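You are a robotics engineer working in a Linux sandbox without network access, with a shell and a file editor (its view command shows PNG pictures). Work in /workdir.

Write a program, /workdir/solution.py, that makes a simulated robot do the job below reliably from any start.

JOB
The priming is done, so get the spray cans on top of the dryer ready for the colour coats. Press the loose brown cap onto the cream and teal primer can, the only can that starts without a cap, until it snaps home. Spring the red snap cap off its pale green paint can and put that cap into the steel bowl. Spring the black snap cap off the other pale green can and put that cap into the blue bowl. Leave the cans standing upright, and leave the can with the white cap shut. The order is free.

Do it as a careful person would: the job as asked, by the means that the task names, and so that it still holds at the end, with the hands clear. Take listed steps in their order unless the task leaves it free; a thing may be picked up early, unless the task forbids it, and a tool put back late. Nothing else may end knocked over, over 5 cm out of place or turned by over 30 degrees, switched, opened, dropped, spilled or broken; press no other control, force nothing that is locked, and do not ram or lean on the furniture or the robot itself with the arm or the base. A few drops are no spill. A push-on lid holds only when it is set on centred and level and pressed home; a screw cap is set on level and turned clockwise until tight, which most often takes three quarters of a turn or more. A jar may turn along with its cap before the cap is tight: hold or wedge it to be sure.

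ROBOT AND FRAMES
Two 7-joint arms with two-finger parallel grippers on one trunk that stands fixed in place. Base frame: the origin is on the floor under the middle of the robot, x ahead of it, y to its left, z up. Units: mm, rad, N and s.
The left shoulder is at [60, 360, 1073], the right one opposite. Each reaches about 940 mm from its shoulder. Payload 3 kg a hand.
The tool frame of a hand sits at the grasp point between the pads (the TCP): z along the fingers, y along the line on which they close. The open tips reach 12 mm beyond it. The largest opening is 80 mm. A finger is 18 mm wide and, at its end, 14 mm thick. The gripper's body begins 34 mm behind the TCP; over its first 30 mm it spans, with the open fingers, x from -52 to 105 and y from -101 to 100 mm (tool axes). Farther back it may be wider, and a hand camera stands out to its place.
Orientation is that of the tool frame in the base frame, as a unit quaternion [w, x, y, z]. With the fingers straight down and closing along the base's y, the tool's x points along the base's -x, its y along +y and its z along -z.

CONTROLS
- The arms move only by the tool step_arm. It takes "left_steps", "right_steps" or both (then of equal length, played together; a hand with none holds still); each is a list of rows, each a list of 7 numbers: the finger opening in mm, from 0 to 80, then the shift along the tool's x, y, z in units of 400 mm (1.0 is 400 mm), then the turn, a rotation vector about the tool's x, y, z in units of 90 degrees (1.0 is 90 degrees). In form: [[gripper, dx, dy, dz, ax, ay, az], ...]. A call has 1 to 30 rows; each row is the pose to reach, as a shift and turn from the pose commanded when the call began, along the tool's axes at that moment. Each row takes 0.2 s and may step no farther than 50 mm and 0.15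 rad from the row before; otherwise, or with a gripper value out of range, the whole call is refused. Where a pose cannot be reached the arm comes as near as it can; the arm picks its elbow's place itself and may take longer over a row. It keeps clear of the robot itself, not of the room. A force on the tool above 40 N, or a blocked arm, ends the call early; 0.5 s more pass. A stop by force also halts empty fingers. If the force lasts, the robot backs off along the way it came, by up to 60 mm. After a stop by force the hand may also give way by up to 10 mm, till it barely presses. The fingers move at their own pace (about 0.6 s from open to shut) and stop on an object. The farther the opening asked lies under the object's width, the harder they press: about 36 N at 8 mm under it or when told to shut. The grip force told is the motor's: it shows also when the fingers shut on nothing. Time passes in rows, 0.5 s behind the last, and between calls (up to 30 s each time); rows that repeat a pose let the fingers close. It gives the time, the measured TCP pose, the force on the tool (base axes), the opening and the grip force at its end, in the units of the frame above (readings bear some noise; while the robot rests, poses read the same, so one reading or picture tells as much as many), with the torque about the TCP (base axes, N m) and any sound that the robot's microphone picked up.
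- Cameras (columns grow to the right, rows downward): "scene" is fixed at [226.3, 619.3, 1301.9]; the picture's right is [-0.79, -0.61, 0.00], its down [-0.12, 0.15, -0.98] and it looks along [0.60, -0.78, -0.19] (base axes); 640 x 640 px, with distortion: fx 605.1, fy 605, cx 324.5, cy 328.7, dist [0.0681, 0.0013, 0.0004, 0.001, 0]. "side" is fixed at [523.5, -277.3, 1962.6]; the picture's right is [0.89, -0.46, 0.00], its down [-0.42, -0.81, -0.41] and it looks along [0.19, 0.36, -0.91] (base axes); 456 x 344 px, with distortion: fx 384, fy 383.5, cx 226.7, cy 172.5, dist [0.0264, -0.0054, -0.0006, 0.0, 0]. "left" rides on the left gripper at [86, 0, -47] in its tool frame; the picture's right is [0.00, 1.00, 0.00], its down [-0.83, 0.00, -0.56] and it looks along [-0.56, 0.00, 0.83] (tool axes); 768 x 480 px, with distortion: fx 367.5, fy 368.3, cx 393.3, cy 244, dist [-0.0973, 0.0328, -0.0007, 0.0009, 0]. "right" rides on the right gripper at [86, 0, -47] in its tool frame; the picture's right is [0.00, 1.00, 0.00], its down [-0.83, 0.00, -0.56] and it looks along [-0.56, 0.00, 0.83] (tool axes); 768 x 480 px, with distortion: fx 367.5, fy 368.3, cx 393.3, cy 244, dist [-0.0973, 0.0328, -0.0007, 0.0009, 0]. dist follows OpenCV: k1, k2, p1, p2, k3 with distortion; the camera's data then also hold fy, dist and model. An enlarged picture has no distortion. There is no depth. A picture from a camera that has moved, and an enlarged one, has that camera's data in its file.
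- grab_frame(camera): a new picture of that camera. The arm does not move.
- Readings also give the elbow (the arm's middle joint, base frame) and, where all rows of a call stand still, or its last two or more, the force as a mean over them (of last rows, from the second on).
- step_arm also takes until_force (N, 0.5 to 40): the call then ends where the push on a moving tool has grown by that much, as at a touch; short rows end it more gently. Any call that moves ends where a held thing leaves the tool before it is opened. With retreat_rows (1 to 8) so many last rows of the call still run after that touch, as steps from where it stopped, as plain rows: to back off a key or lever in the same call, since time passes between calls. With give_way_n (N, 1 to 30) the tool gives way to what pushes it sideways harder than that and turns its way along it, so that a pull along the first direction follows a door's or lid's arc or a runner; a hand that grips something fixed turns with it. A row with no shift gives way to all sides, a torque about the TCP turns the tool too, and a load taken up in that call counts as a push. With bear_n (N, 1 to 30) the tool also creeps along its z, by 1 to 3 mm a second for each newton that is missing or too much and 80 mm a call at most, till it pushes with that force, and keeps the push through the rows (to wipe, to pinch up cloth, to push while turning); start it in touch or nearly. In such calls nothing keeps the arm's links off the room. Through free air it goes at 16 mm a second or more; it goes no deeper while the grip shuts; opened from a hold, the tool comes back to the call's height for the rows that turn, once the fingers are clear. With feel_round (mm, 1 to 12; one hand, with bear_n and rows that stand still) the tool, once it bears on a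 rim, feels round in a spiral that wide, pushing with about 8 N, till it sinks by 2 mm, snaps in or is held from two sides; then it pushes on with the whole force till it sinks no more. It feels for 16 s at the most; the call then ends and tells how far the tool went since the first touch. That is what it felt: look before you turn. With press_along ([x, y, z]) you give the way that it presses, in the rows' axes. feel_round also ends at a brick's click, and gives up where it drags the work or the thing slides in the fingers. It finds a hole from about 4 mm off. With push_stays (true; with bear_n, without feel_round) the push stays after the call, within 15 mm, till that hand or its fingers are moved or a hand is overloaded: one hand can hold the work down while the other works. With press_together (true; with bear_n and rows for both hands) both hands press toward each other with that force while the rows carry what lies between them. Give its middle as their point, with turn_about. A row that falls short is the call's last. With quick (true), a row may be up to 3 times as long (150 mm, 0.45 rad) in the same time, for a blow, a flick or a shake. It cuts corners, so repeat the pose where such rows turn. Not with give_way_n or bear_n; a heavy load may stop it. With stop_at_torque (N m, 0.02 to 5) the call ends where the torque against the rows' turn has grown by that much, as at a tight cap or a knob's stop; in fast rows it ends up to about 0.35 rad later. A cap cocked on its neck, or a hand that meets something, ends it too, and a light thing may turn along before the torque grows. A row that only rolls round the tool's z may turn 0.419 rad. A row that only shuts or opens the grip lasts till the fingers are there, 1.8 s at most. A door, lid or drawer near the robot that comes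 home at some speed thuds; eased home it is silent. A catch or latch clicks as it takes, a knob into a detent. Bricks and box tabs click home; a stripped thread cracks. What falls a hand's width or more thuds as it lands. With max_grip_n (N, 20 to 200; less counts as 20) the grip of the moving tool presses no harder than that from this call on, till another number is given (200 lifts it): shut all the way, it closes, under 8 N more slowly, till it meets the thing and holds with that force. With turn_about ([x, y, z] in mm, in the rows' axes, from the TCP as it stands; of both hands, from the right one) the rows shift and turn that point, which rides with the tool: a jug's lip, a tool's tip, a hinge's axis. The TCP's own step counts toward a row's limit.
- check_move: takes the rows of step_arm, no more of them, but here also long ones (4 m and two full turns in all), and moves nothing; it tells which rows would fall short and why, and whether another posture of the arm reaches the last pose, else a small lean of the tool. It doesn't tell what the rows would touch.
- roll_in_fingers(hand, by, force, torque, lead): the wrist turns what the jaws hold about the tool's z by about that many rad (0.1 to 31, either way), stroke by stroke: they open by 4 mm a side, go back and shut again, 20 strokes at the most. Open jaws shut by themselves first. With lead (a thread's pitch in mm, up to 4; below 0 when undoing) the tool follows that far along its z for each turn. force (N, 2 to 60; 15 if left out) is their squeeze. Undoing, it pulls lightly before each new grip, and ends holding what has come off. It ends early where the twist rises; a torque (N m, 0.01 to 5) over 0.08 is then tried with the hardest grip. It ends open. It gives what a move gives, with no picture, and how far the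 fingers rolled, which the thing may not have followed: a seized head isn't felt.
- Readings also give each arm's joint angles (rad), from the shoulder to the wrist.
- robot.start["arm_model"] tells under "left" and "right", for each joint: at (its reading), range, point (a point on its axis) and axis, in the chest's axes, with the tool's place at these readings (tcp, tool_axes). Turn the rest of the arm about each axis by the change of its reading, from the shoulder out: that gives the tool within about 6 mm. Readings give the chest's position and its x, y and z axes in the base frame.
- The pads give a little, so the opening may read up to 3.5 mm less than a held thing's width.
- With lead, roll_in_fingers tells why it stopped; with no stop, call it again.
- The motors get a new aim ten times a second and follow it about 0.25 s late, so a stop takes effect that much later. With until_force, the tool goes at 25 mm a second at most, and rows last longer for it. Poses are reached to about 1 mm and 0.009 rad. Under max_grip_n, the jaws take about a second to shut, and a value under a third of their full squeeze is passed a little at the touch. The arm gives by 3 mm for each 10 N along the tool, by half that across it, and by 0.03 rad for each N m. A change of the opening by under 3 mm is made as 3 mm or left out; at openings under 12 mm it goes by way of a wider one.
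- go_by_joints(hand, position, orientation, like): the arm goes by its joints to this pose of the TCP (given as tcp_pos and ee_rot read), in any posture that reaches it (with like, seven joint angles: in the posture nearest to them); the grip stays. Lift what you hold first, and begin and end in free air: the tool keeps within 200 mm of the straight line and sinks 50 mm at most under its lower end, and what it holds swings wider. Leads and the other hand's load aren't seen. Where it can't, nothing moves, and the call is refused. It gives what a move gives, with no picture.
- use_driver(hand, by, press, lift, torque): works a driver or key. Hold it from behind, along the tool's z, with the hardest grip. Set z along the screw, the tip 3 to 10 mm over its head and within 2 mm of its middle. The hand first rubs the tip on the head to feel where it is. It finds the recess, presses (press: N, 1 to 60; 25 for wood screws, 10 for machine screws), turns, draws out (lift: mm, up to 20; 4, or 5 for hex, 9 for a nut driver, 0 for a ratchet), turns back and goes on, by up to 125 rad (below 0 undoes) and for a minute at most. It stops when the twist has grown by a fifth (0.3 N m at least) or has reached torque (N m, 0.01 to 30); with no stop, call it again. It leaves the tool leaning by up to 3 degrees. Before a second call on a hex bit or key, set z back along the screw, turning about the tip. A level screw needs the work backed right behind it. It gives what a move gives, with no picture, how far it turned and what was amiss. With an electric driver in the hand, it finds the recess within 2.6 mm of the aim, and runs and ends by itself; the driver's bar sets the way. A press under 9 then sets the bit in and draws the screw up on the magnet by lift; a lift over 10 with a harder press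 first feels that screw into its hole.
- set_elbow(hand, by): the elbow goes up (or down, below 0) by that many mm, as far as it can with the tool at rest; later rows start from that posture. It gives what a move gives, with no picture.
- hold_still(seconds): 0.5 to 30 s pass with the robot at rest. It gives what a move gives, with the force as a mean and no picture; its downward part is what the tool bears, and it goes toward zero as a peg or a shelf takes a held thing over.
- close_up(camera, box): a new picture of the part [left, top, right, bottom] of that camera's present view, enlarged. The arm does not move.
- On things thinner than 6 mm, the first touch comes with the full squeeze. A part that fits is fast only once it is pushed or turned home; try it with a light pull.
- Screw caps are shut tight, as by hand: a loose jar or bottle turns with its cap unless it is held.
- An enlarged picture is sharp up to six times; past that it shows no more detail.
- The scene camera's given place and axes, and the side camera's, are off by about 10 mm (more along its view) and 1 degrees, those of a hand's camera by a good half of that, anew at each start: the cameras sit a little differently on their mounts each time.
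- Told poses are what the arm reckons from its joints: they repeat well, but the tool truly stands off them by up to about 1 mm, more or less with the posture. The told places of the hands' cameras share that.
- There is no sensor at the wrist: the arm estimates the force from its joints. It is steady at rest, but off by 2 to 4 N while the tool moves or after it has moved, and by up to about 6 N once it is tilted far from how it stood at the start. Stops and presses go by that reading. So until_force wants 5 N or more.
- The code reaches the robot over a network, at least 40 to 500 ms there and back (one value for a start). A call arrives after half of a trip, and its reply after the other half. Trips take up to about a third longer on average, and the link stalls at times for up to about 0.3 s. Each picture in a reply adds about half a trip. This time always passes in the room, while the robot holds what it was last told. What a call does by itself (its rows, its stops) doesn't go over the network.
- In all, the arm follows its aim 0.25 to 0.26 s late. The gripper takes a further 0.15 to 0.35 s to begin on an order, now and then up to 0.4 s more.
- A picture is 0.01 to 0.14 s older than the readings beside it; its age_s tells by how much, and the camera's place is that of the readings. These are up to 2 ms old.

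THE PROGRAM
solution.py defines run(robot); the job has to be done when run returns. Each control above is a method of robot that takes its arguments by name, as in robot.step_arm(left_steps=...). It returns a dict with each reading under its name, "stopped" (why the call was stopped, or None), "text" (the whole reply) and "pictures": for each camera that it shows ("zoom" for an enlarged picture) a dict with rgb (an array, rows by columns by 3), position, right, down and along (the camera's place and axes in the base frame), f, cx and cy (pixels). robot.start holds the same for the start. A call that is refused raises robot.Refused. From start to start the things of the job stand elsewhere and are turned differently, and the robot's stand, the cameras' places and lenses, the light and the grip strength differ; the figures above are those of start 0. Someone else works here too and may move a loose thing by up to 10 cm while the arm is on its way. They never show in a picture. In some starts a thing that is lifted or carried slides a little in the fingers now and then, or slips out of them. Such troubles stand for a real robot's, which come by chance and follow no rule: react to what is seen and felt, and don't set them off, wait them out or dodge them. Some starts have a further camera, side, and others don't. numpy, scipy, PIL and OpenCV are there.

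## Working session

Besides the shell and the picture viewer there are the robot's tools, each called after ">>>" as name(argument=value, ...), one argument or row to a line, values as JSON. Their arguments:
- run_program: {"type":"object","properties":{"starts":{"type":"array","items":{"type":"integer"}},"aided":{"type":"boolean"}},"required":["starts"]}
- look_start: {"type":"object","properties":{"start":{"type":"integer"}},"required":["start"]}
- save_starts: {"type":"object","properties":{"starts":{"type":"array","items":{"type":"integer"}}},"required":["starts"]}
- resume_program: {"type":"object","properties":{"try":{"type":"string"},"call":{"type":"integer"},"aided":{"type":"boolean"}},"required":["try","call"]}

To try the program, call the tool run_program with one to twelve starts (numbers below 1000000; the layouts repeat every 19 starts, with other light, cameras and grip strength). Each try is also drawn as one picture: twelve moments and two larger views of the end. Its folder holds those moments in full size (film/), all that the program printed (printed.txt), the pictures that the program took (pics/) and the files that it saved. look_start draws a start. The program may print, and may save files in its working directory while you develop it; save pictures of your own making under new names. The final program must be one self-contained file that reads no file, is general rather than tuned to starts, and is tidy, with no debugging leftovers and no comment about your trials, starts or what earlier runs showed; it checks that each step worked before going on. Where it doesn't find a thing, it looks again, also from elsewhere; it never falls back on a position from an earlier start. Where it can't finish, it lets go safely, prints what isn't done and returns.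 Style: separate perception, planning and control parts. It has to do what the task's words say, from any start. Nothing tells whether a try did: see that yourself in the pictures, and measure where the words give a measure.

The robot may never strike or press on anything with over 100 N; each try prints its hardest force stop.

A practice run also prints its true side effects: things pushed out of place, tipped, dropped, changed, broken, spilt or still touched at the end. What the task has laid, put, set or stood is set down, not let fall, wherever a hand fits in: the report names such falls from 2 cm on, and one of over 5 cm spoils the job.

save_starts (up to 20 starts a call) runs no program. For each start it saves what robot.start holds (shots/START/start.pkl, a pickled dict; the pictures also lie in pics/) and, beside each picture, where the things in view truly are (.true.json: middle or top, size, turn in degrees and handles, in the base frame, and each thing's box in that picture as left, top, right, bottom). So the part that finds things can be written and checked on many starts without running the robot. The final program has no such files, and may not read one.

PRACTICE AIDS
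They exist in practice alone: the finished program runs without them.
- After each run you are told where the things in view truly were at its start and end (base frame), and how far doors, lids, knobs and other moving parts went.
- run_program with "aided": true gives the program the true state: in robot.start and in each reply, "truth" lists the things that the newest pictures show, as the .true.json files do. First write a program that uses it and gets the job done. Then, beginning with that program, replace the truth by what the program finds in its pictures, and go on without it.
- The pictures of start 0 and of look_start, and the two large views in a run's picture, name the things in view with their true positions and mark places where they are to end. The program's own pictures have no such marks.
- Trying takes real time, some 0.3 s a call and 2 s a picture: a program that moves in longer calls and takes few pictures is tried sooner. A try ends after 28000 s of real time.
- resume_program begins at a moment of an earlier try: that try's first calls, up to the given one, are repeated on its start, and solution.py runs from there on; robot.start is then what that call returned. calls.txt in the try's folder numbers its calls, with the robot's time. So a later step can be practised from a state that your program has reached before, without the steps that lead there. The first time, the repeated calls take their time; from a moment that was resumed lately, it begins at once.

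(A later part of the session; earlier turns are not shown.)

```bash
cd /workdir && cat dev/src/a_head.py && sed -n 1,330p dev/src/b_see.py
```

```text
"""Caps the primer can, springs the caps off the two paint cans and puts them into their bowls.

Parts: what is known of the things, geometry, perception, planning, control, and the job itself.
Lengths are in mm and angles in rad, in the robot's base frame unless said otherwise.
"""
from dataclasses import dataclass, field, replace
from functools import cache, cached_property

import cv2
import numpy as np
from scipy.ndimage import maximum_filter1d
from scipy.spatial.transform import Rotation

# ======================================================================================
# The things and the room
# ======================================================================================

TOP = 910.0                                    # height of the dryer's top
CAN_RADIUS, CAP_RADIUS, CAP_HEIGHT = 33.0, 32.5, 48.0
CAP_REACH = 41.0                               # radius of the ball round a cap
BOWL_RADIUS, BOWL_FOOT, BOWL_FLOOR = 85.0, 62.0, 4.0
SHOULDER = {"primer": 150.0, "red": 182.0, "black": 150.0, "white": 157.0}  # where a cap's rim sits
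BOWL_HEIGHT = {"steel": 51.0, "blue": 56.0}
BOWL_FOR = {"red": "steel", "black": "blue"}

# Boxes (x from, to, y from, to, z from, to) in the dryer's frame, which has its origin under the
# front right corner of the top.
DRYER_DEPTH, DRYER_WIDTH = 610.0, 655.0
FURNITURE = np.array([
    (0, 900, 0, 655, 0, TOP),                  # dryer
    (618, 900, 0, 655, 0, 960),                # its console, foot
    (632, 900, 0, 655, 0, 1022),               # its console, head
    (602, 900, 70, 340, 935, 995),             # the console's knobs
    (100, 900, -600, -20, 0, 2500),            # side wall
    (150, 300, -30, 5, 1280, 1420),            # hygrometer on that wall
    (450, 900, -30, 770, 1480, 2500),          # wall cabinet
    (-60, 900, 680, 1400, 0, 970),             # washer
    (70, 900, 810, 1400, 0, 1270),             # bottles on the washer, front
    (320, 900, 668, 1400, 0, 1260),            # bottles on the washer, back
    (160, 370, 690, 970, 0, 1065),             # heap of cloth on the washer
    (220, 330, 610, 700, 930, 985),            # its corner that hangs over the dryer
], float)
CAN_LAYER = np.array([(90, 610, 0, 655, 0, TOP + 230)], float)     # wherever a can might stand
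FLAT_AREA = np.array([(135, 60), (560, 590)], float)               # where things may be set down


class Trouble(Exception):
    """A step could not be done or did not work."""


class Slip(Trouble):
    """A cap has left the hand."""


@dataclass
class Dryer:
    """Where the dryer stands: the front right corner of its top, and its turn."""
    corner: np.ndarray
    yaw: float

    def to_own(self, points):
        return (points - [*self.corner, 0.0]) @ rot_z(self.yaw)

    def to_base(self, points):
        return points @ rot_z(self.yaw).T + [*self.corner, 0.0]


@dataclass
class Cap:
    """A cap's middle, and its axis, which points to the closed end."""
    middle: np.ndarray
    axis: np.ndarray

    def seen_from(self, place, axes):
        return Cap((self.middle - place) @ axes, self.axis @ axes)

    def carried_by(self, place, axes):
        return Cap(place + axes @ self.middle, axes @ self.axis)

    @property
    def tilt(self):
        """Of a cap in a tool's frame: the tool's tilt at which the cap is upright."""
        return np.arctan2(self.axis[0], -self.axis[2])


@dataclass
class World:
    """What is believed about the things on the dryer. Caps go by the names of their cans."""
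    dryer: Dryer
    cans: dict = field(default_factory=dict)       # name -> xy
    bowls: dict = field(default_factory=dict)      # name -> xy
    caps: dict = field(default_factory=dict)       # name -> Cap, for those that lie loose
    capped: set = field(default_factory=lambda: {"red", "black", "white"})     # the cans that have their caps on
    fast: set = field(default_factory=lambda: {"red", "black", "white"})       # and surely have them snapped home

    def without(self, cans=(), bowls=(), caps=()):
        kept = [{name: thing for name, thing in things.items() if name not in names}
                for things, names in ((self.cans, cans), (self.bowls, bowls), (self.caps, caps))]
        return World(self.dryer, *kept, self.capped - set(caps), self.fast - set(caps))

    def room(self, xy):
        """How far places on the top are from the nearest thing."""
        things = ([(p, CAN_RADIUS) for p in self.cans.values()] + [(p, BOWL_RADIUS) for p in self.bowls.values()]
                  + [(cap.middle[:2], CAP_REACH) for cap in self.caps.values()])
        return np.min([norm(xy - place) - radius for place, radius in things or [(0.0, 0.0)]], 0)

    def moved(self, cans):
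        return replace(self, cans={**self.cans, **cans})

    def seat(self, name):
        """A cap as it sits on its can."""
        return Cap(above(self.cans[name], SHOULDER[name] + CAP_HEIGHT / 2), UP)

    def cap(self, name):
        if name not in self.capped and name not in self.caps:
            raise Trouble(f"the {name} can's cap is not in sight")
        return self.seat(name) if name in self.capped else self.caps[name]

    def knows(self, name):
        """Whether a cap, its can and its bowl have all been found."""
        found = name in self.cans and (name in self.capped or name in self.caps)
        return found and (name not in BOWL_FOR or BOWL_FOR[name] in self.bowls)

    def is_to_spring(self, name):
        return name in self.capped and name in BOWL_FOR

    def is_done(self, name):
        if name not in BOWL_FOR:
            return name in self.fast
        return self.knows(name) and norm(self.cap(name).middle - above(self.bowls[BOWL_FOR[name]], 28)) < 50


# ======================================================================================
# Geometry
# ======================================================================================

UP = np.array([0.0, 0.0, 1.0])


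def _matrices(angle, entries):
    angle = np.asarray(angle, float)
    cells = entries(np.cos(angle), np.sin(angle), np.ones_like(angle), np.zeros_like(angle))
    return np.stack(cells, -1).reshape(angle.shape + (3, 3))


def rot_x(angle):
    return _matrices(angle, lambda c, s, one, nil: [one, nil, nil, nil, c, -s, nil, s, c])


def rot_y(angle):
    return _matrices(angle, lambda c, s, one, nil: [c, nil, s, nil, one, nil, -s, nil, c])


def rot_z(angle):
    return _matrices(angle, lambda c, s, one, nil: [c, -s, nil, s, c, nil, nil, nil, one])


def turn(rotations, vectors):
    return np.einsum("...ij,...j->...i", rotations, vectors)


def wrap(angle, low=-np.pi):
    return (angle - low) % (2 * np.pi) + low


def heading(angle):
    return np.stack([np.cos(angle), np.sin(angle), np.zeros_like(angle)], -1)


def above(xy, height):
    """The point that high over the dryer's top."""
    return np.array([xy[0], xy[1], TOP + height])


def tool_axes(yaw, tilt):
    """Fingers down and the camera towards yaw; then the fingers swung towards yaw by tilt."""
    return rot_z(yaw) @ rot_y(-np.asarray(tilt)) @ np.diag([1.0, -1.0, -1.0])


def norm(vectors):
    return np.sqrt(np.einsum("...i,...i->...", vectors, vectors))


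# ======================================================================================
# Perception
# ======================================================================================

# Colours as ranges of log brightness, tint (green to red) and warmth (blue to yellow), against the dryer's white.
ANY = (-9.0, 9.0)
COLOURS = {
    "red": (ANY, (0.5, 9.0), ANY),
    "brown": ((-1.8, -0.2), (0.11, 0.42), (0.1, 9.0)),
    "black": ((-9.0, -1.35), (-0.08, 0.08), ANY),
    "green": ((-1.5, 9.0), (-0.3, -0.06), (0.0, 9.0)),
    "teal": ((-9.0, -0.2), (-9.0, -0.1), (-0.16, 0.16)),
    "slate": ((-9.0, -0.2), (-0.26, -0.05), (-9.0, 0.07)),
    "blue": (ANY, (-9.0, -0.11), (-9.0, 0.02)),
    "cream": ((-1.3, 9.0), (-0.1, 0.015), (0.0, 9.0)),
    "drab": ((-9.0, -0.25), (-0.07, 0.08), (0.03, 9.0)),
    "grey": ((-1.7, -0.3), (-0.05, 0.07), ANY),
    "white": ((-0.7, 9.0), (-0.06, 0.04), ANY),
}
COLOUR_BLUR = np.array([0.3, 0.04, 0.08])
CAP_COLOUR = {"red": "red", "black": "black", "primer": "brown"}
FAINT_EDGE = 0.012             # change of the log brightness per pixel at which an edge counts half


class Wires:
    """A shape that is known by some of its edges, each a list of corners."""

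    def __init__(self, edges, spacing):
        points, tangents = [], []
        for edge in edges:
            for corner, along in zip(edge, np.diff(edge, axis=0)):
                count = max(round(norm(along) / spacing), 1)
                points.append(corner + np.outer(np.arange(count) + 0.5, along / count))
                tangents.append(np.tile(along / norm(along), (count, 1)))
        self.wires = np.vstack(points), np.vstack(tangents)
        self.colours = ()

    def outline(self, eye):
        return self.wires


class Shape:
    """A body of revolution. Its profile lists, from the bottom up, radius, height and the colour from there on.
    Where the colour changes, a line shows. A hollow shape has no lid, and its rim is always in sight."""

    def __init__(self, profile, hollow=False):
        profile = [(0, profile[0][1], profile[0][2] if hollow else None), *profile, (0, profile[-1][1], None)]
        self.radii, self.heights = np.array([point[:2] for point in profile], float).T
        self.widening, self.rise = np.diff(self.radii), np.diff(self.heights)
        self.bands, self.hollow = [point[2] for point in profile], hollow
        self.skin, self.normals, self.colours = self._skin()
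        self.wires = self._ring(-2, np.linspace(0, 2 * np.pi, 40, endpoint=False)) if hollow else None

    def _skin(self, spacing=13.0):
        points, normals, colours = [], [], []
        for k, length in enumerate(np.hypot(self.widening, self.rise)[:-1 if self.hollow else None]):
            count = round(length / spacing)
            for share in (np.arange(count) + 0.5) / max(count, 1):
                radius = self.radii[k] + share * self.widening[k]
                outward = heading(np.linspace(0, 2 * np.pi, int(2 * np.pi * radius / spacing) + 1, endpoint=False))
                points.append(radius * outward + (self.heights[k] + share * self.rise[k]) * UP)
                normals.append((self.rise[k] * outward - self.widening[k] * UP) / length)
                colours += [self.bands[k] or ""] * len(outward)
        return np.vstack(points), np.vstack(normals), np.array(colours)

    def _ring(self, k, angles):
        return self.radii[k] * heading(angles) + self.heights[k] * UP, heading(angles + np.pi / 2)

    def outline(self, eye, spacing=4.0):
        """Points and tangents of the lines that are seen from eye, all in the shape's own frame."""
        leaning = self.rise * np.hypot(eye[0], eye[1])
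        threshold = self.radii[:-1] * self.rise + self.widening * (eye[2] - self.heights[:-1])
        azimuth, lines = np.arctan2(eye[1], eye[0]), []
        for k in range(1, len(self.rise)):
            angles = np.linspace(0, 2 * np.pi, int(2 * np.pi * self.radii[k] / spacing), endpoint=False)
            below, over = (leaning[j] * np.cos(angles) > threshold[j] for j in (k - 1, k))
            shown = below | over if self.bands[k] != self.bands[k - 1] else below != over
            lines.append(self._ring(k, azimuth + angles[shown]))
            count = round(self.rise[k] / spacing)
            for side in (-1, 1) if count and abs(threshold[k]) < leaning[k] else ():
                outward = heading(azimuth + side * np.arccos(threshold[k] / leaning[k]))
                along = self.widening[k] * outward + self.rise[k] * UP
                foot = self.radii[k] * outward + self.heights[k] * UP
                lines.append((foot + np.outer(np.arange(count) + 0.5, along / count),
                              np.tile(along / norm(along), (count, 1))))
        return tuple(np.vstack(part) for part in zip(*lines))


def cap_profile(name, rim):
    colour = CAP_COLOUR[name]
    return [(32.4, rim, colour), (32.1, rim + CAP_HEIGHT - 4.4, colour), (28.7, rim + CAP_HEIGHT, colour)]


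@cache
def cap_shape(name):
    return Shape(cap_profile(name, -CAP_HEIGHT / 2))


@cache
def can_shape(name, capped):
    shoulder = SHOULDER[name]
    if name == "white":
        return Shape([(28, 0, None), (28.8, 68, "slate"), (28.8, shoulder, "white"), (27.4, 205, "white")])
    body, band = ("cream", "teal") if name == "primer" else ("green", "drab")
    label = [(32.6, 0, body), (32.8, 26, band), (CAN_RADIUS, 65, body)]
    dome = [(33, 0), (30, 3), (25.5, 14.5), (15, 25), (14.8, 27.5), (6.7, 27.5), (6.7, 44)]
    return Shape(label + (cap_profile(name, shoulder) if capped else [(r, shoulder + z, None) for r, z in dome]))


@cache
def bowl_shape(name):
    return Shape([(68, 0, "blue" if name == "blue" else "grey"), (83.3, BOWL_HEIGHT[name], None)], hollow=True)


DRYER_EDGES = Wires([[(615, 0, TOP), (4, 0, TOP), (4, 655, TOP), (615, 655, TOP), (615, 0, TOP)],
                     [(615, 3, TOP), (657, 3, 1015), (685, 3, 1015), (685, 654, 1015), (657, 654, 1015),
                      (615, 654, TOP)], [(657, 3, 1015), (657, 654, 1015)]], 20.0)
PAD_EDGES = Wires([np.array([(10, 38.9, 8.9), (10, 48.6, 8.9), (10, 48.6, -5.2), (-8.7, 48.6, -5.2),
                             (-8.7, 40.2, -5.2), (-8.7, 40.2, 0.5)]) * [1, side, 1] for side in (-1, 1)], 1.5)
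FINGER_BALLS = np.array([(0, 6, 3, 13), (0, 8, -6, 13), (0, 17, -16, 14), (0, 26, -26, 15)])   # y from the pad's face


@dataclass
class Body:
    """A shape at a pose; once it has been judged, also how well it matches and how much of it was in sight."""
    shape: object
    place: np.ndarray
    axes: np.ndarray = field(default_factory=lambda: np.eye(3))
    match: float = 0.0
    seen: float = 0.0

    def moved(self, twist):
        return Body(self.shape, self.place + twist[:3], Rotation.from_rotvec(twist[3:]).as_matrix() @ self.axes)

    def placed(self, points):
        return self.place + points @ self.axes.T

    @property
    def trust(self):
        return self.match * min(1.0, 0.4 + 1.5 * self.seen)

    def balls(self):
        return self.placed(self.shape.skin - 4 * self.shape.normals), np.full(len(self.shape.skin), 10.0)


def cap_body(name, cap):
    axes = rot_z(np.arctan2(cap.axis[1], cap.axis[0])) @ rot_y(np.arccos(cap.axis[2].clip(-1, 1)))
    return Body(cap_shape(name), cap.middle, axes)


@dataclass
class Camera:
    """What is learnt about a hand's camera: its shift and turn from the place that is told, and its white."""
    mount: np.ndarray = field(default_factory=lambda: np.zeros(6))
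    white: np.ndarray = None
    placed: bool = False       # whether the shift has been found


class View:
    """A hand camera's picture, with that hand's state and the balls of the robot that may be in the way."""

    def __init__(self, picture, camera, hand, balls):
        self.picture, self.camera, self.hand, self.robot_balls = picture, camera, hand, balls
        self.place, self.axes = hand.place, hand.axes
        self.told_axes = np.column_stack([picture[key] for key in ("right", "down", "along")])
        self.size = np.array(picture["rgb"].shape[1::-1])
        self.rgb = cv2.GaussianBlur(picture["rgb"].astype(np.float32), (0, 0), 0.8)

    @property
    def eye(self):
        return self.picture["position"] + self.told_axes @ self.camera.mount[:3]

    def project(self, points, nudge=0.0):
        """Pixels of points; nudge is added to the mount. Points behind the camera get pixels far outside."""
        picture, mount = self.picture, self.camera.mount + nudge
        own = (points - picture["position"]) @ self.told_axes - mount[:3]
        own = own @ Rotation.from_rotvec(mount[3:]).as_matrix()
        x, y = (np.where(own[..., 2] > 20, own[..., k] / own[..., 2].clip(20), 9).clip(-9, 9) for k in (0, 1))
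        (k1, k2, p1, p2, k3), r2 = picture["dist"], np.minimum(x * x + y * y, 2.5)
        radial = 1 + r2 * (k1 + r2 * (k2 + r2 * k3))
        return np.stack([picture["cx"] + picture["f"] * (x * radial + 2 * p1 * x * y + p2 * (r2 + 2 * x * x)),
                         picture["cy"] + picture["fy"] * (y * radial + 2 * p2 * x * y + p1 * (r2 + 2 * y * y))], -1)

    def shows(self, pixels):
        return ((pixels > 3) & (pixels < self.size - 4)).all(-1)

    def at(self, image, pixels):
        columns, rows = np.moveaxis((pixels + 0.5).clip(0, self.size - 1).astype(int), -1, 0)
        return image[rows, columns]

    def directions(self, points, tangents, pixels):
        along = self.project(points + 0.1 * tangents) - pixels
        return along / (norm(along)[..., None] + 1e-9)

    def depths(self, middles, radii):
        """A picture of how far off these balls are."""
        image = np.full(self.size[::-1], 1e4, np.float32)
        pixels, distances = self.project(middles), norm(middles - self.eye)
        sizes = self.picture["f"] * radii / np.maximum((middles - self.eye) @ self.told_axes[:, 2], radii)
        for k in np.argsort(-distances):
            cv2.circle(image, pixels[k].astype(int).tolist(), int(sizes[k]) + 1, float(distances[k]), -1)
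        return image

    @cached_property
    def colouring(self):
        red, green, blue = np.moveaxis(np.log(self.rgb * 170 / self.camera.white + 25) - np.log(195), -1, 0)
        return np.stack([(red + green + blue) / 3, red - 1.5 * green + 0.5 * blue, green - blue], -1)

    @cached_property
    def slopes(self):
        return np.stack(np.gradient(cv2.GaussianBlur(np.log(self.rgb.mean(-1) + 25), (0, 0), 2.0))[::-1], -1)


@dataclass
class Sight:
    """A view as it serves to look for one thing: with a picture of how far off all that could hide it is."""
    view: View
    cover: np.ndarray = None

    def shows(self, points, pixels):
        shown = self.view.shows(pixels)
        return shown if self.cover is None else shown & (self.view.at(self.cover, pixels) > norm(points - self.view.eye))

    def colour_match(self, body, shifts, colour):
        """For the body at each of these shifts: how many points that have this colour show it, and how many show."""
        shape = body.shape
        points = body.placed(shape.skin[shape.colours == colour]) + shifts[:, None]
        to_eye, pixels = self.view.eye - points, self.view.project(points)
        facing = (to_eye * (shape.normals[shape.colours == colour] @ body.axes.T)).sum(-1) > 0.2 * norm(to_eye)
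        visible = self.shows(points, pixels) & (facing | shape.hollow)
        found, (low, high) = self.view.at(self.view.colouring, pixels), np.transpose(COLOURS[colour])
        likeness = (np.minimum(found - low, high - found) / COLOUR_BLUR + 0.5).clip(0, 1).prod(-1)
        return (likeness * visible).sum(-1), visible.sum(-1)

    def wire_match(self, body, shifts):
        """The same for the points of its wires and the edges along them."""
        points = body.placed(body.shape.wires[0]) + shifts[:, None]
        pixels = self.view.project(points)
        along = self.view.directions(points, body.shape.wires[1] @ body.axes.T, pixels)
        slope, visible = self.view.at(self.view.slopes, pixels), self.shows(points, pixels)
        across, lengthwise = (along[..., ::-1] * [1, -1] * slope).sum(-1) ** 2, (along * slope).sum(-1) ** 2
        return (across / (across + 6 * lengthwise + FAINT_EDGE ** 2) * visible).sum(-1), visible.sum(-1)


class Trace:
    """The edges that are in sight near a body's outline: for each of its points, a few offsets and strengths."""

    def __init__(self, sight, body, reach):
        self.view = view = sight.view
        points, tangents = body.shape.outline(np.linalg.solve(body.axes, view.eye - body.place))
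        pixels = view.project(body.placed(points))
        shown = sight.shows(body.placed(points), pixels)
        self.points, self.pixels, self.seen = points[shown], pixels[shown], shown.sum() / max(len(shown), 1)
        along = view.directions(body.placed(self.points), tangents[shown] @ body.axes.T, self.pixels)
        self.normals = along[:, ::-1] * [1, -1]
        scale = view.picture["f"] / norm(body.placed(self.points) - view.eye)
        self.slack = 0.8 + 0.45 * scale
        self.offsets, self.strengths = np.zeros((2, 0, 6))
        if shown.any():
            self._find_edges(along, int(min(reach * scale.max(), 70)) + 5)

    def _find_edges(self, along, span):
        steps = np.arange(-span, span + 1.0)
        lines = self.pixels[:, None] + steps[:, None] * self.normals[:, None]
        left, middle, right = (cv2.remap(self.view.rgb, (lines + side * along[:, None]).astype(np.float32), None,
                                         cv2.INTER_LINEAR, borderMode=cv2.BORDER_REPLICATE) for side in (-2, 0, 2))
        across = (np.gradient((left + middle + right) / 3, axis=1) ** 2).mean(-1)
        lengthwise = (((right - left) / 4) ** 2).mean(-1)
        faint = (FAINT_EDGE * (middle.mean(-1) + 25)) ** 2
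        strengths = across / (0.6 * across + 0.4 * maximum_filter1d(across, 7) + 3 * lengthwise + faint)
        before, peak, after = np.sqrt([across[:, :-2], across[:, 1:-1], across[:, 2:]])
        strengths = strengths[:, 1:-1] * (peak > before) * (peak >= after) * self.view.shows(lines[:, 1:-1])
        offsets = steps[1:-1] + ((after - before) / (2 * abs(2 * peak - before - after) + 1e-9)).clip(-0.5, 0.5)
        best = np.argsort(0.3 * abs(steps[1:-1]) / span - strengths, 1)[:, :6]
        self.offsets, self.strengths = np.take_along_axis(offsets, best, 1), np.take_along_axis(strengths, best, 1)

    def shifts(self, body, nudge=0.0):
        """How far the outline's points move across it when the body is put there."""
        return ((self.view.project(body.placed(self.points), nudge) - self.pixels) * self.normals).sum(-1)


def fit_edges(traces, shifts, count, search):
    """The values that bring the outlines onto edges, and the share of them that then lies on edges.
    shifts(values) tells how each outline moves. The values, count of them, are expected to be about 1 in size."""
    offsets, strengths, slack = (np.concatenate([getattr(trace, part) for trace in traces])
                                 for part in ("offsets", "strengths", "slack"))
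    values, rng = np.zeros(count), np.random.default_rng(0)
    if len(slack) < 8:
        return values, 0.0

    def pulls(misses, widths, points=slice(None)):
        return strengths[points] * np.exp(-0.5 * (misses / widths[points, None]) ** 2)

    rest = np.concatenate(shifts(values))
    slopes = np.column_stack([(np.concatenate(shifts(step)) - rest) / 0.05 for step in 0.05 * np.eye(count)])
    some = rng.permutation(len(slack))[:250]
    for spread in (1.0, 0.4, 0.15) * search:
        trials = values + spread * rng.normal(size=(60 * count ** 2, count))
        trials[0] = values
        misses = offsets[some] - (rest[some] + trials @ slopes[some].T)[..., None]
        support = pulls(misses, slack + 0.1 * spread * norm(slopes), some).max(-1).mean(-1)
        values = trials[(support * np.exp(-0.02 * norm(trials) ** 2)).argmax()]
    for widening in (1.5, 1.0) if search else (4.0, 3.0, 2.5, 2.0, 1.5, 1.0, 1.0, 1.0):
        misses = offsets - np.concatenate(shifts(values))[:, None]
        pull = pulls(misses, slack * widening)
        miss = np.take_along_axis(misses, pull.argmax(1)[:, None], 1)[:, 0]
        weighted = slopes.T * (0.2 * pull.max(1) / slack ** 2)
        values = values + np.linalg.solve(weighted @ slopes + np.eye(count), weighted @ miss - values)
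    return values, pulls(offsets - np.concatenate(shifts(values))[:, None], slack).max(1).mean()


def freedom(shifts, turns=()):
    """The twists by which a body may be off, from vectors of shift and of turn."""
    return np.array([[*shift, 0, 0, 0] for shift in shifts] + [[0, 0, 0, *axis] for axis in turns], float)


STANDING = freedom([(5, 0, 0), (0, 5, 0)])
LYING = freedom([(5, 0, 0), (0, 5, 0)], [0.2 * UP])
TUMBLED = freedom(5 * np.eye(3), 0.25 * np.eye(3)[:2])
DRYER_FREEDOM = freedom([(8, 0, 0), (0, 8, 0)], [0.015 * UP])
MOUNT_SPREAD = np.array([3, 3, 3, 0.01, 0.01, 0.01])
CLOSE_MATCH, GOOD_MATCH, FAIR_MATCH, POOR_MATCH = 0.72, 0.6, 0.5, 0.42
PAD_GIVE = 4.5                 # a squeezed cap is this much wider than the opening reads
IN_SIGHT = 0.2                 # share of a thing's outline
FARTHEST_MOVE = 130.0          # a thing that is not in its place is first looked for this far around it
THINGS = [("can", "red"), ("can", "black"), ("bowl", "blue"), ("can", "primer"), ("can", "white"), ("bowl", "steel"),
          ("cap", "primer"), ("cap", "red"), ("cap", "black")]


def judge(body, sights, twists):
```

```bash
cd /workdir && sed -n 330,590p dev/src/b_see.py
```

```text
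def judge(body, sights, twists):
    """The body as it best fits the edges near where it is said to be, with its match by edges and colours."""
    for share in (1.0, 0.3):
        traces = [Trace(sight, body, 3 * share * norm(twists[:, :3]).max()) for sight in sights]
        values, support = fit_edges(traces, lambda v: [t.shifts(body.moved(share * v @ twists)) for t in traces],
                                    len(twists), search=True)
        body = body.moved(share * values @ twists)
    colour = 1.0
    for part in set(body.shape.colours) - {""}:
        matching, shown = np.sum([sight.colour_match(body, np.zeros((1, 3)), part) for sight in sights], (0, 2))
        colour = min(colour, (matching + 0.8 * 6) / (shown + 6))
    return replace(body, match=np.cbrt(support ** 2 * colour), seen=sum(trace.seen for trace in traces))


def likely_bodies(bodies, shifts, sights, count, apart=18.0):
    """Of these bodies at these shifts the few that match best at a glance, no two of them close together."""
    scores = np.ones((len(bodies), len(shifts)))
    for body, score in zip(bodies, scores):
        parts = set(body.shape.colours) - {""}
        counts = [[sight.colour_match(body, shifts, part) for sight in sights] for part in parts]
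        counts += [[sight.wire_match(body, shifts) for sight in sights]] if body.shape.wires else []
        for matching, shown in np.sum(counts, 1):
            score *= (matching + 1) / (shown + 4)
    likely = []
    while len(likely) < count and scores.max(initial=0) > 0:
        body, shift = np.unravel_index(scores.argmax(), scores.shape)
        likely.append(replace(bodies[body], place=bodies[body].place + shifts[shift]))
        scores[:, norm(shifts - shifts[shift]) < apart] = 0
    return likely


def most_trusted(bodies):
    return max(filter(None, bodies), key=lambda body: body.trust, default=None)


def joined(balls):
    return tuple(np.concatenate(part) for part in zip(*balls))


def bodies_in(world):
    """The body of each thing, by its kind and name. A cap that is on its can is part of the can."""
    return {**{("can", name): Body(can_shape(name, name in world.capped), above(xy, 0))
               for name, xy in world.cans.items()},
            **{("bowl", name): Body(bowl_shape(name), above(xy, 0)) for name, xy in world.bowls.items()},
            **{("cap", name): cap_body(name, cap) for name, cap in world.caps.items()}}


def note(world, thing, body):
    kind, name = thing
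    if kind == "cap":
        world.caps[name] = Cap(body.place, body.axes[:, 2])
    elif kind == "bowl":
        world.bowls[name] = body.place[:2]
    else:
        world.cans[name] = body.place[:2]
        if body.shape is can_shape(name, False):
            world.capped.discard(name)
        else:
            world.capped.add(name)
            world.caps.pop(name, None)


def shapes_of(thing, world):
    kind, name = thing
    if kind == "can":
        return [can_shape(name, capped) for capped in ((True,) if name in world.fast else (True, False))]
    return [bowl_shape(name) if kind == "bowl" else cap_shape(name)]


def sights_of(thing, world, views):
    """The views, each with all that could hide the thing."""
    others = {other: body.balls() for other, body in bodies_in(world).items()}
    return [Sight(view, view.depths(*joined(balls for other, balls in {**others, **view.robot_balls}.items()
                                            if other != thing))) for view in views]


def usual_freedom(body):
    upright = abs(body.axes[2, 2])
    return STANDING if upright > 0.9999 else LYING if upright < 0.01 else TUMBLED


def search(thing, shapes, world, sights, near=None):
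    """The best match for a thing in any of these shapes: anywhere on the top, or not far from a place."""
    kind, name = thing
    shifts = world.dryer.to_base(grid((15, 15), (DRYER_DEPTH, DRYER_WIDTH), 10))
    shifts = shifts if near is None else shifts[norm(shifts[:, :2] - near[:2]) < FARTHEST_MOVE]
    others = world.without(**{kind + "s": [name]})
    if kind != "cap":
        shifts = shifts[others.room(shifts[:, :2]) > (BOWL_FOOT if kind == "bowl" else 20)]
        likely = likely_bodies([Body(shape, TOP * UP) for shape in shapes], shifts, sights, 4)
        return most_trusted(judge(body, sights, STANDING) for body in likely)
    shifts[:, 2] += [BOWL_FLOOR * any(norm(xy - bowl) < BOWL_FOOT for bowl in world.bowls.values()) for xy in shifts[:, :2]]
    standing = cap_body(name, Cap((TOP + CAP_HEIGHT / 2) * UP, UP))
    lying = [cap_body(name, Cap((TOP + CAP_RADIUS) * UP, heading(yaw))) for yaw in np.arange(6) * np.pi / 6]
    likely = likely_bodies([standing], shifts, sights, 2) + likely_bodies(lying, shifts, sights, 2)
    likely += [replace(body, axes=body.axes @ rot_x(np.pi)) for body in likely]
    best = most_trusted(judge(body, sights, usual_freedom(body)) for body in likely)
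    if best and best.trust >= CLOSE_MATCH:
        return best
    askew = [*filter(None, [best]), *[cap_body(name, world.seat(name)) for can in world.cans if can == name]]
    askew = most_trusted(judge(body, sights, TUMBLED) for body in askew)
    return askew if askew and (best is None or askew.trust > best.trust + 0.1) else best


def grid(low, high, step):
    """Points on a level grid."""
    return np.mgrid[low[0]:high[0]:step, low[1]:high[1]:step, 0:1].reshape(3, -1).T.astype(float)


def dryer_body(dryer):
    return Body(DRYER_EDGES, np.append(dryer.corner, 0), rot_z(dryer.yaw))


def as_dryer(body):
    return Dryer(body.place[:2], np.arctan2(body.axes[1, 0], body.axes[0, 0]))


class Eyes:
    """Takes pictures with the hands' cameras and keeps the world up to date by them."""

    def __init__(self, rig):
        self.rig = rig
        self.cameras = {name: Camera() for name in rig.hands}

    def view(self, hand):
        self.rig.call("hold_still", seconds=0.5)
        picture = self.rig.call("grab_frame", camera=hand.name)["pictures"][hand.name]
        fingers = np.vstack([(FINGER_BALLS + [0, hand.width / 2, 0, 0]) * [1, side, 1, 1] for side in (-1, 1)])
        balls = {"fingers": (hand.place + fingers[:, :3] @ hand.axes.T, fingers[:, 3]),
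                 "other arm": self.rig.other(hand).balls()}
        if hand.grasp:
            balls["cap", hand.cap_name] = cap_body(hand.cap_name, hand.grasp.carried_by(hand.place, hand.axes)).balls()
        return View(picture, self.cameras[hand.name], hand, balls)

    # ---- at the start ----

    def fit_fingers(self, view):
        """Finds the camera's shift on its mount from where it sees the open fingers."""
        pads, sights = Body(PAD_EDGES, view.place, view.axes), [Sight(view)]
        shifts = np.mgrid[-16:17:1.5, -16:17:1.5, -24:25:2].reshape(3, -1).T @ view.told_axes.T
        likely = likely_bodies([pads], shifts, sights, 3, apart=4.0)
        found = most_trusted(judge(body, sights, freedom(1.5 * np.eye(3))) for body in likely)
        if found.match >= CLOSE_MATCH:
            view.camera.mount[:3] += (pads.place - found.place) @ view.told_axes
            view.camera.placed = True

    def find_dryer(self, views):
        """Where the dryer stands, or None."""
        for view in views:
            if not view.camera.placed:
                self.fit_fingers(view)
        sights = [Sight(view, view.depths(*joined(view.robot_balls.values()))) for view in views]
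        bodies = [dryer_body(Dryer(np.zeros(2), yaw)) for yaw in np.linspace(-0.12, 0.12, 9)]
        likely = likely_bodies(bodies, grid((250, -600), (650, -150), 7), sights, 6)
        found = most_trusted(judge(body, sights, DRYER_FREEDOM) for body in likely)
        return as_dryer(found) if found.match >= POOR_MATCH else None

    def calibrate(self, world, views):
        """Learns the cameras' whites and mounts, and where the things are, from views of the whole top."""
        top = world.dryer.to_base(grid((20, 20), (DRYER_DEPTH, DRYER_WIDTH), 12) + TOP * UP)
        for camera in self.cameras.values():
            samples = [(view, view.project(top)) for view in views if view.camera is camera]
            camera.white = np.percentile(np.vstack([view.at(view.rgb, pixels[view.shows(pixels)])
                                                    for view, pixels in samples]), 70, axis=0)
        for view in views:
            if not view.camera.placed:
                self.fit_fingers(view)
        for thing in THINGS[:4]:
            note(world, thing, search(thing, shapes_of(thing, world), world, sights_of(thing, world, views)))
        for _ in range(2):
            self.adjust(world, views)
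            self.adjust(world, views)
            self.take_stock(world, views)
        world.dryer = as_dryer(judge(dryer_body(world.dryer), sights_of(None, world, views), DRYER_FREEDOM))

    def adjust(self, world, views):
        """Fits the cameras' mounts and the things' places to the edges in all views at once."""
        bodies = bodies_in(world)
        traced = [(Trace(sight, body, 10), thing) for thing, body in bodies.items()
                  for sight in sights_of(thing, world, views)]
        pads = [Body(PAD_EDGES, view.place, view.axes) for view in views]
        pad_traces = [Trace(Sight(view), body, 3) for view, body in zip(views, pads)]

        def unpack(values):
            nudges = dict(zip(self.cameras, values[:12].reshape(2, 6) * MOUNT_SPREAD))
            return nudges, {thing: body.moved(shift @ STANDING)
                            for (thing, body), shift in zip(bodies.items(), values[12:].reshape(-1, 2))}

        def shifts(values):
            nudges, moved = unpack(values)
            pairs = [(trace, moved[thing]) for trace, thing in traced] + list(zip(pad_traces, pads))
            return [trace.shifts(body, nudges[trace.view.hand.name]) for trace, body in pairs]

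        traces = [trace for trace, _ in traced] + pad_traces
        nudges, moved = unpack(fit_edges(traces, shifts, 12 + 2 * len(bodies), search=False)[0])
        for name, nudge in nudges.items():
            self.cameras[name].mount += nudge
        for thing, body in moved.items():
            note(world, thing, body)

    # ---- later on ----

    def take_stock(self, world, views):
        """Finds every thing, and which cans have their caps on. Tells which things it could not make out."""
        missing, carried = set(), [hand.cap_name for hand in self.rig.hands.values()]
        for thing in THINGS:
            kind, name = thing
            if kind == "cap" and (name in world.capped or name in carried):
                continue
            believed, shapes = bodies_in(world).get(thing), shapes_of(thing, world)
            sights = sights_of(thing, world, views)
            found = believed and most_trusted(judge(replace(believed, shape=shape), sights, usual_freedom(believed))
                                              for shape in shapes)
            if not found or found.trust < GOOD_MATCH:
                found = most_trusted([found, search(thing, shapes, world, sights)])
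            if found and found.trust >= FAIR_MATCH:
                note(world, thing, found)
            else:
                missing.add(thing)
        return missing

    def follow(self, world, views):
        """Corrects the places of the things in sight and of caps in the hands. Tells which things have gone."""
        gone = set()
        for view in views:
            if view.hand.grasp:
                self.fit_grasp(view)
        for thing, believed in bodies_in(world).items():
            sights = sights_of(thing, world, views)
            found = judge(believed, sights, usual_freedom(believed))
            if found.seen < IN_SIGHT:
                continue
            other = None if found.match >= GOOD_MATCH else search(thing, [found.shape], world, sights, believed.place)
            if other and other.trust >= max(FAIR_MATCH, found.match + 0.1):
                note(world, thing, other)
            elif found.match >= FAIR_MATCH:
                nearness = sum((250 / norm(view.eye - above(found.place, 100))) ** 2 for view in views) / len(views)
                share = 1.0 if norm(found.place - believed.place) > 10 else 1 - 0.4 / (0.4 + nearness * found.seen)
                note(world, thing, replace(found, place=believed.place + share * (found.place - believed.place)))
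            elif found.match < POOR_MATCH:
                gone.add(thing)
        return gone

    def fit_grasp(self, view):
        """Finds how a cap lies in the hand: it may have slid along the pads, or turned between them."""
        hand, (x, y, z) = view.hand, view.axes.T
        sights = [Sight(view, view.depths(*view.robot_balls["fingers"]))]
        believed = cap_body(hand.cap_name, hand.grasp.carried_by(view.place, view.axes))
        squeezed = max(0.0, 1 - (hand.width + PAD_GIVE) / (2 * CAP_RADIUS))
        believed.axes = (np.eye(3) - squeezed * np.outer(y, y)) @ believed.axes
        found = None
        for size in (1.0, 2.5, 5.0):
            found = most_trusted([found, judge(believed, sights, size * freedom([3 * x, 3 * z, 0.3 * y], [0.06 * y]))])
            if found.match >= CLOSE_MATCH:
                break
        if found.match >= GOOD_MATCH:
            hand.grasp = Cap(found.place, found.axes[:, 2] / norm(found.axes[:, 2])).seen_from(view.place, view.axes)
```

```bash
cd /workdir && cat dev/src/d_ctrl.py dev/src/e_job.py
```

```text
# ======================================================================================
# Control
# ======================================================================================

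OPEN, SHUT = 80.0, 0.0
HELD_WIDTHS = (42.0, 70.0)     # what the opening reads on a can or a cap, which gives
TOUCH = 8.0                    # N
HARDEST_PUSH = 33.0            # N
ARM_GIVE = 0.55                # mm for each N


class Hand:
    """Moves one arm and keeps its newest readings."""

    def __init__(self, rig, name):
        self.rig, self.name = rig, name
        self.arm = Arm(name, rig.robot.start)
        self.opening = OPEN
        self.cap_name = self.grasp = None      # the cap that it carries, and how that lies in the tool's frame
        self.way_out = []                      # while it is down among the things: the gate and the entry
        self.lookout = None                    # the number of the lookout at which it stands

    def reading(self, what):
        return np.array(self.rig.reply[f"{self.name}_{what}"], float)

    @property
    def place(self):
        return self.reading("tcp_pos")

    @property
    def axes(self):
        return Rotation.from_quat(np.roll(self.reading("ee_rot"), -1)).as_matrix()

    @property
    def posture(self):
        return self.reading("joint angles")

    @property
    def lift(self):
        """The upward force on the tool."""
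        return self.reading("contact_force")[2]

    @property
    def width(self):
        return self.reading("gripper_width")

    @property
    def holds(self):
        return self.opening == SHUT and HELD_WIDTHS[0] < self.width < HELD_WIDTHS[1]

    def balls(self):
        return self.arm.balls(self.posture, self.grasp)

    def feel(self, by, step=20.0, axes=None, rest=0, **options):
        """Shifts the tool in a straight line, step mm a row; tells why it was stopped, if it was."""
        now = self.axes
        along = now.T @ np.asarray(by, float)
        about = np.zeros(3) if axes is None else Rotation.from_matrix(now.T @ axes).as_rotvec()
        count = int(np.clip(np.ceil(max(norm(along) / step, norm(about) / 0.06)), 1, 30 - rest))
        shares = [*(np.arange(1, count + 1) / count), *[1.0] * rest]
        rows = [[self.opening, *(along * share / 400).tolist(), *(about * share / (np.pi / 2)).tolist()]
                for share in shares]
        stopped = self.rig.call("step_arm", **{f"{self.name}_steps": rows}, **options)["stopped"]
        self.check_cap(stopped)
        return stopped

    def move_to(self, place, **how):
        for _ in range(2):
            stopped = self.feel(place - self.place, **how)
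            if stopped:
                raise Trouble(f"the {self.name} hand was {stopped}")
            if norm(place - self.place) < 6:
                return
        raise Trouble(f"the {self.name} hand fell short")

    def check_cap(self, stopped):
        if self.grasp and stopped:
            self.rig.call("hold_still", seconds=1.0)
        if self.grasp and not self.holds:
            name, self.cap_name, self.grasp = self.cap_name, None, None
            raise Slip(f"the {name} can's cap slipped out of the {self.name} hand")

    def grip(self):
        self.opening = SHUT
        self.feel(np.zeros(3), rest=5)
        if not self.holds:
            raise Trouble(f"the {self.name} hand did not get a grip")

    def release(self):
        self.opening, self.cap_name, self.grasp = OPEN, None, None
        self.feel(np.zeros(3), rest=4)

    def swing(self, goal, longest=0.65):
        """Follows the straight line in joint space to a posture, in short pieces; tells whether it kept to it."""
        start = self.posture
        for posture in np.linspace(start, goal, int(abs(goal - start).max() / longest) + 2)[1:]:
            place, axes = self.arm.pose(posture)
            try:
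                reply = self.rig.call("go_by_joints", hand=self.name, position=place.tolist(), like=posture.tolist(),
                                      orientation=np.roll(Rotation.from_matrix(axes).as_quat(), 1).tolist())
            except Trouble:
                return longest > 0.2 and self.swing(posture, longest / 3) and self.swing(goal)
            self.check_cap(reply["stopped"])
            if reply["stopped"]:
                raise Trouble(f"the {self.name} arm was {reply['stopped']}")
            if abs(self.posture - posture).max() > 0.3:
                return False
        return True


class Rig:
    """The robot: its two hands, its newest reply, and what it has heard."""

    def __init__(self, robot):
        self.robot, self.reply, self.heard = robot, robot.start, ""
        self.hands = {name: Hand(self, name) for name in ("left", "right")}

    def other(self, hand):
        return self.hands["left" if hand.name == "right" else "right"]

    def call(self, control, **arguments):
        try:
            reply = getattr(self.robot, control)(**arguments)
        except self.robot.Refused as refusal:
            raise Trouble(f"{control} was refused: {refusal}") from None
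        if "left_tcp_pos" in reply:
            self.reply = reply
        self.heard += " ".join(line for line in reply["text"].splitlines() if line.startswith("heard"))
        return reply


# ======================================================================================
# The job
# ======================================================================================

CAN_LIFT = 8.0                 # a can is carried this high
STRAYED = 42.0                 # a can that was moved farther than this is put back
ROUNDS = 14
STEPS = {"red": "the red cap is not in the steel bowl", "black": "the black cap is not in the blue bowl",
         "primer": "the brown cap is not snapped onto the primer can"}


class Job:
    """Works through the caps one by one. Between two rounds both hands are empty and at their lookouts."""

    def __init__(self, robot):
        self.rig = Rig(robot)
        self.hands = list(self.rig.hands.values())
        self.planner = Planner([hand.arm for hand in self.hands])
        self.eyes = Eyes(self.rig)
        self.world = None
        self.homes = {}                        # where the cans stood that have been moved aside
        self.tries = dict.fromkeys(STEPS, 0)
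        self.unseen = set()                    # the things that the last survey did not make out

    # ---- moving about ----

    def space(self, hand):
        return Space(hand.arm, self.world, self.rig.other(hand).balls(), hand.grasp)

    def travel(self, hand, goal):
        """Swings the arm to a posture, or at least to its pose, keeping over the cans."""
        hand.lookout = None
        for _ in range(0 if hand.way_out else 6):
            path = replace(self.space(hand), aloft=True).route(hand.posture, goal, self.planner.rng)
            if path is None:
                break
            if all(hand.swing(posture) for posture in path) or norm(hand.place - hand.arm.pose(goal)[0]) < 4:
                return
        raise Trouble(f"the {hand.name} arm found no free path")

    def go_to_lookout(self, hand, number=0):
        if hand.lookout != number:
            family = lookouts(hand.arm, self.world.dryer, number)
            self.travel(hand, self.planner.posture_aloft(self.space(hand), family))
            hand.lookout = number
            if number == 0:
                self.planner.idle[hand.arm] = hand.balls()

    def way_is_clear(self, hand, family, reach):
        """Whether the hand gets to the reach's pose from where it stands, with things as they are now."""
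        place, axes, back = family.pose(reach)
        planned_place, planned_axes = hand.arm.pose(reach.posture)
        if norm(place - planned_place) > 20 or Rotation.from_matrix(axes.T @ planned_axes).magnitude() > 0.12:
            return False
        space = self.space(hand)
        down, gets_down = hand.arm.slide(hand.posture, place + back - hand.place)
        onward, gets_on = hand.arm.slide(down[-1], -back)
        return (gets_down[-1] and gets_on[-1] and space.gap(down).min() >= 0
                and family.near(space).gap(onward).min() >= min(reach.gap, 14) - 5)

    def approach(self, hand, poses, plan=None):
        """Brings a hand to the entry of one of the poses() and returns that pose's place. It looks on the way,
        and plans anew if things have moved."""
        sought = set()
        for _ in range(6):
            reach = plan() if plan else self.planner.reach(self.space(hand), poses())
            try:
                self.travel(hand, reach.gate)
                gone = self.look(*self.hands) - sought
                for _ in range(4):
                    if gone or not self.way_is_clear(hand, poses(), reach):
                        break
                    place, axes, back = poses().pose(reach)
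                    arrived = hand.way_out and norm(place + back - hand.place) < 4
                    hand.way_out = hand.way_out or [hand.place]
                    hand.move_to(place + back, step=14, axes=axes, rest=1)
                    if arrived:
                        hand.way_out.append(hand.place)
                        return place
                    gone = self.look(hand) - sought
            except Slip:
                raise
            except Trouble:
                self.planner.shunned.append(reach)
                raise
            self.withdraw(hand)
            if gone and gone & self.survey([hand], gone):
                raise Trouble("a thing has gone from its place")
            sought |= gone
        raise Trouble(f"the {hand.name} hand could not get to {poses().title}")

    def enter(self, hand, place):
        """The last stretch, which ends at once if the hand meets something."""
        hand.feel(place - hand.place, step=5, until_force=TOUCH)
        if norm(place - hand.place) > 5:
            raise Trouble(f"the {hand.name} hand met something on its way in")

    def back_off(self, hand):
        if len(hand.way_out) > 1:
            hand.move_to(hand.way_out[-1], step=10)
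            hand.way_out.pop()

    def withdraw(self, hand):
        self.back_off(hand)
        if hand.way_out:
            rise = self.planner.rise(self.space(hand), hand.posture)
            hand.move_to(hand.way_out[0] if rise is None else hand.arm.pose(rise[-1])[0], step=14)
            hand.way_out.pop()

    def make_way(self, hand):
        """Takes a hand to a place aloft that leaves the other arm's way home free, or at least its first part."""
        other = self.rig.other(hand)
        way = self.planner.way_home(Space(other.arm, self.world), other.posture, bool(other.way_out))
        places = waiting_places(self.world, hand.grasp.tilt if hand.grasp else 0.0)
        spaces = (replace(self.space(hand), other=other.arm.swept(part)) for part in (way, way[:-4]))
        for posture in attempts(self.planner.posture_aloft, ((space, places) for space in spaces)):
            return self.travel(hand, posture)

    def retire(self, hand):
        """Takes an empty hand back to its lookout."""
        other = self.rig.other(hand)
        if hand.lookout != 0:
            self.back_off(hand)
            if other.lookout != 0:
                self.make_way(other)
            self.withdraw(hand)
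            self.go_to_lookout(hand)

    # ---- looking ----

    def look(self, *hands):
        return self.eyes.follow(self.world, [self.eyes.view(hand) for hand in hands])

    def views_from(self, hands, numbers):
        views = []
        for hand in hands:
            for number in numbers:
                for _ in attempts(self.go_to_lookout, [(hand, number)]):
                    views.append(self.eyes.view(hand))
            self.go_to_lookout(hand)
        return views

    def survey(self, hands, wanted=frozenset(THINGS)):
        """Looks at the whole top, and from more lookouts while something is not made out. Tells what is missing."""
        views, missing = [], set()
        for number in range(len(LOOKOUTS)):
            views += self.views_from(hands, [number])
            missing = self.eyes.take_stock(self.world, views)
            if not missing & wanted:
                break
        return missing

    def get_ready(self):
        """Finds the dryer, if need be from higher up, and then calibrates the cameras on the things on it."""
        views = []
        for _ in range(3):
            views += [self.eyes.view(hand) for hand in self.hands]
            dryer = self.eyes.find_dryer(views)
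            if dryer:
                break
            for hand in self.hands:
                hand.move_to(hand.place + [-40, 0, 30])
        else:
            raise Trouble("the dryer was not found")
        self.world = World(dryer)
        for hand in sorted(self.hands, key=lambda hand: -hand.place[2]):
            self.go_to_lookout(hand)
        self.eyes.calibrate(self.world, self.views_from(self.hands, range(len(LOOKOUTS))))

    # ---- handling things ----

    def grip_can(self, hand, name, plan):
        self.enter(hand, self.approach(hand, lambda: side_grips(hand.arm, self.world, name), plan))
        hand.grip()
        across = hand.axes[:2, 1]
        self.world.cans[name] = self.world.cans[name] + across * (across @ (hand.place[:2] - self.world.cans[name]))

    def move_can(self, name, goal):
        """Carries a can just over the top to goal, and stands it there."""
        hand = self.rig.hands[self.planner.best_can_move(self.world, name, goal).arm.name]
        self.grip_can(hand, name, lambda: self.planner.can_move(self.space(hand), name, goal))
        stood, start = self.world.cans[name], hand.place
        if not is_free_path(self.world, name, goal):
            raise Trouble(f"the {name} can's way is no longer free")
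        self.homes.setdefault(name, stood)
        try:
            hand.move_to(start + CAN_LIFT * UP, step=3)
            hand.move_to(start + [*(goal - stood), CAN_LIFT], step=6, rest=1)
        finally:
            hand.feel((start[2] - 1 - hand.place[2]) * UP, step=2, rest=1, until_force=TOUCH)
            self.world.cans[name] = stood + (hand.place - start)[:2]
            hand.way_out[-1] += hand.place - start
        hand.release()
        self.retire(hand)

    def grip_cap(self, hand, name, tilt):
        """Shuts the fingers on a cap, and tells how it lies between them."""
        self.enter(hand, self.approach(hand, lambda: cap_grips(self.world, name, tilt)))
        grasp = self.world.cap(name).seen_from(hand.place, hand.axes)
        hand.grip()
        return Cap(grasp.middle * [1, 0, 1], grasp.axis)

    def take(self, hand, name, grasp):
        hand.cap_name, hand.grasp = name, grasp
        self.world = self.world.without(caps=[name])
        self.withdraw(hand)

    def pull_free(self, hand, name):
        """Pulls a gripped cap straight up until it pops or shows itself to be loose."""
        start, slack = hand.place[2], hand.lift
        self.world.fast.discard(name)
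        self.rig.heard = ""
        for _ in range(16):
            stopped = hand.feel(4 * UP, step=1.5)
            pull = slack - hand.lift
            if hand.holds and ("pop" in self.rig.heard or hand.place[2] > start + 20 and pull < 6):
                return
            if stopped or pull > HARDEST_PUSH or not hand.holds or not self.rig.other(hand).holds:
                break
        hand.feel((start - hand.place[2]) * UP, step=2, until_force=TOUCH + abs(slack - hand.lift))
        raise Trouble(f"the {name} cap did not come off")

    def spring_off(self, hand, name, tilt):
        """One hand holds the can down while the other pulls its cap off."""
        holder = self.rig.other(hand)
        self.grip_can(holder, name,
                      lambda: self.planner.hold(self.space(holder), name, cap_grips(self.world, name, tilt))[0])
        grasp = self.grip_cap(hand, name, tilt)
        self.pull_free(hand, name)
        self.take(hand, name, grasp)
        holder.release()
        self.retire(holder)

    def set_down(self, hand, poses):
        """Lowers the carried cap until it touches, and lets it go."""
        place = self.approach(hand, poses)
        self.enter(hand, place + 10 * UP)
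        hand.feel(place - 4 * UP - hand.place, step=1.5, until_force=6.0)
        self.world.caps[hand.cap_name] = hand.grasp.carried_by(hand.place, hand.axes)
        hand.release()
        self.withdraw(hand)

    def put_aside(self, hand):
        self.set_down(hand, lambda: cap_drops("a free place", spot_for_cap(self.world), 0.0, hand.grasp, 40.0))

    def push_home(self, hand):
        """Presses a gripped cap down, a little harder each time, until it snaps; then takes the load off."""
        slack = hand.lift
        for _ in range(16):
            if "snap" in self.rig.heard or hand.lift - slack > HARDEST_PUSH or hand.feel(-3 * UP, step=1.5):
                break
        hand.feel(max(0.0, ARM_GIVE * (hand.lift - slack)) * UP, step=3)

    def press_on(self, hand):
        """Sets the carried cap on its can and presses it home. If it does not snap, it is aimed afresh."""
        name = hand.cap_name
        for _ in range(3):
            place = self.approach(hand, lambda: cap_presses(self.world, name, hand.grasp))
            self.rig.heard = ""
            try:
                self.enter(hand, place + 8 * UP)
                self.push_home(hand)
            finally:
                if "snap" in self.rig.heard:
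                    self.world.capped.add(name)
                    self.world.fast.add(name)
                    hand.release()
            self.withdraw(hand)
            if name in self.world.fast:
                return
        raise Trouble(f"the {name} can's cap did not snap home")

    def carry_out(self, plan):
        for name, goal in plan.moves.items():
            self.move_can(name, goal)
        hand, name = self.rig.hands[plan.arm.name], plan.name
        if self.world.is_to_spring(name):
            self.spring_off(hand, name, plan.tilt)
        else:
            self.take(hand, name, self.grip_cap(hand, name, plan.tilt))
        if not plan.to_goal:
            self.put_aside(hand)
        elif name in BOWL_FOR:
            self.set_down(hand, lambda: deliveries(self.world, name, hand.grasp))
        else:
            self.press_on(hand)
        self.retire(hand)

    def settle(self):
        """Empties both hands safely and takes them back to their lookouts."""
        upper, lower = sorted(self.hands, key=lambda hand: -hand.place[2])
        for hand in (upper, lower):
            if hand.opening == SHUT and not hand.grasp:
                hand.release()
        first, last = (upper, lower) if lower.grasp else (lower, upper)
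        self.withdraw(last)
        self.retire(first)
        if last.grasp:
            self.put_aside(last)
        self.retire(last)

    # ---- the whole ----

    def undone(self):
        return [name for name in STEPS if self.world is None or not self.world.is_done(name)]

    def strayed(self, by=STRAYED):
        return [name for name, home in self.homes.items() if norm(self.world.cans[name] - home) > by]

    def next_plan(self):
        """The paint caps go first, since cans without caps leave more room; but a cap that keeps failing waits."""
        ranks = {name: (self.tries[name] // 3, name not in BOWL_FOR) for name in self.undone() if self.world.knows(name)}
        for rank in sorted(set(ranks.values())):
            plan = best_of(attempts(self.planner.plan, [(self.world, name) for name in ranks if ranks[name] == rank]))
            if plan:
                self.tries[plan.name] += 1
                return plan
        return None

    def work(self):
        self.get_ready()
        fruitless = 0
        for _ in range(ROUNDS):
            try:
                self.settle()
                self.unseen = self.survey(self.hands)
                self.homes = {name: self.homes[name] for name in self.strayed(by=8.0)}
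                plan = self.next_plan()
                fruitless += plan is None
                if plan:
                    self.carry_out(plan)
                elif not self.strayed() and (not self.undone() or fruitless > 2):
                    return
                for name in self.strayed()[::-1] if plan is None or plan.to_goal else []:
                    self.move_can(name, self.homes[name])
            except Trouble as trouble:
                print(f"Trouble: {trouble}.")
        self.settle()

    def report(self):
        left = [STEPS[name] for name in self.undone()] + [f"the {name} can is out of place" for name in self.strayed()]
        print(f"Not done: {'; '.join(left)}." if left else "The job is done.")
        for kind, name in sorted(self.unseen):
            print(f"The {name} {kind} was not made out at the last look.")


def run(robot):
    job = Job(robot)
    try:
        job.work()
    except Trouble as trouble:
        print(f"Trouble: {trouble}.")
    job.report()
```

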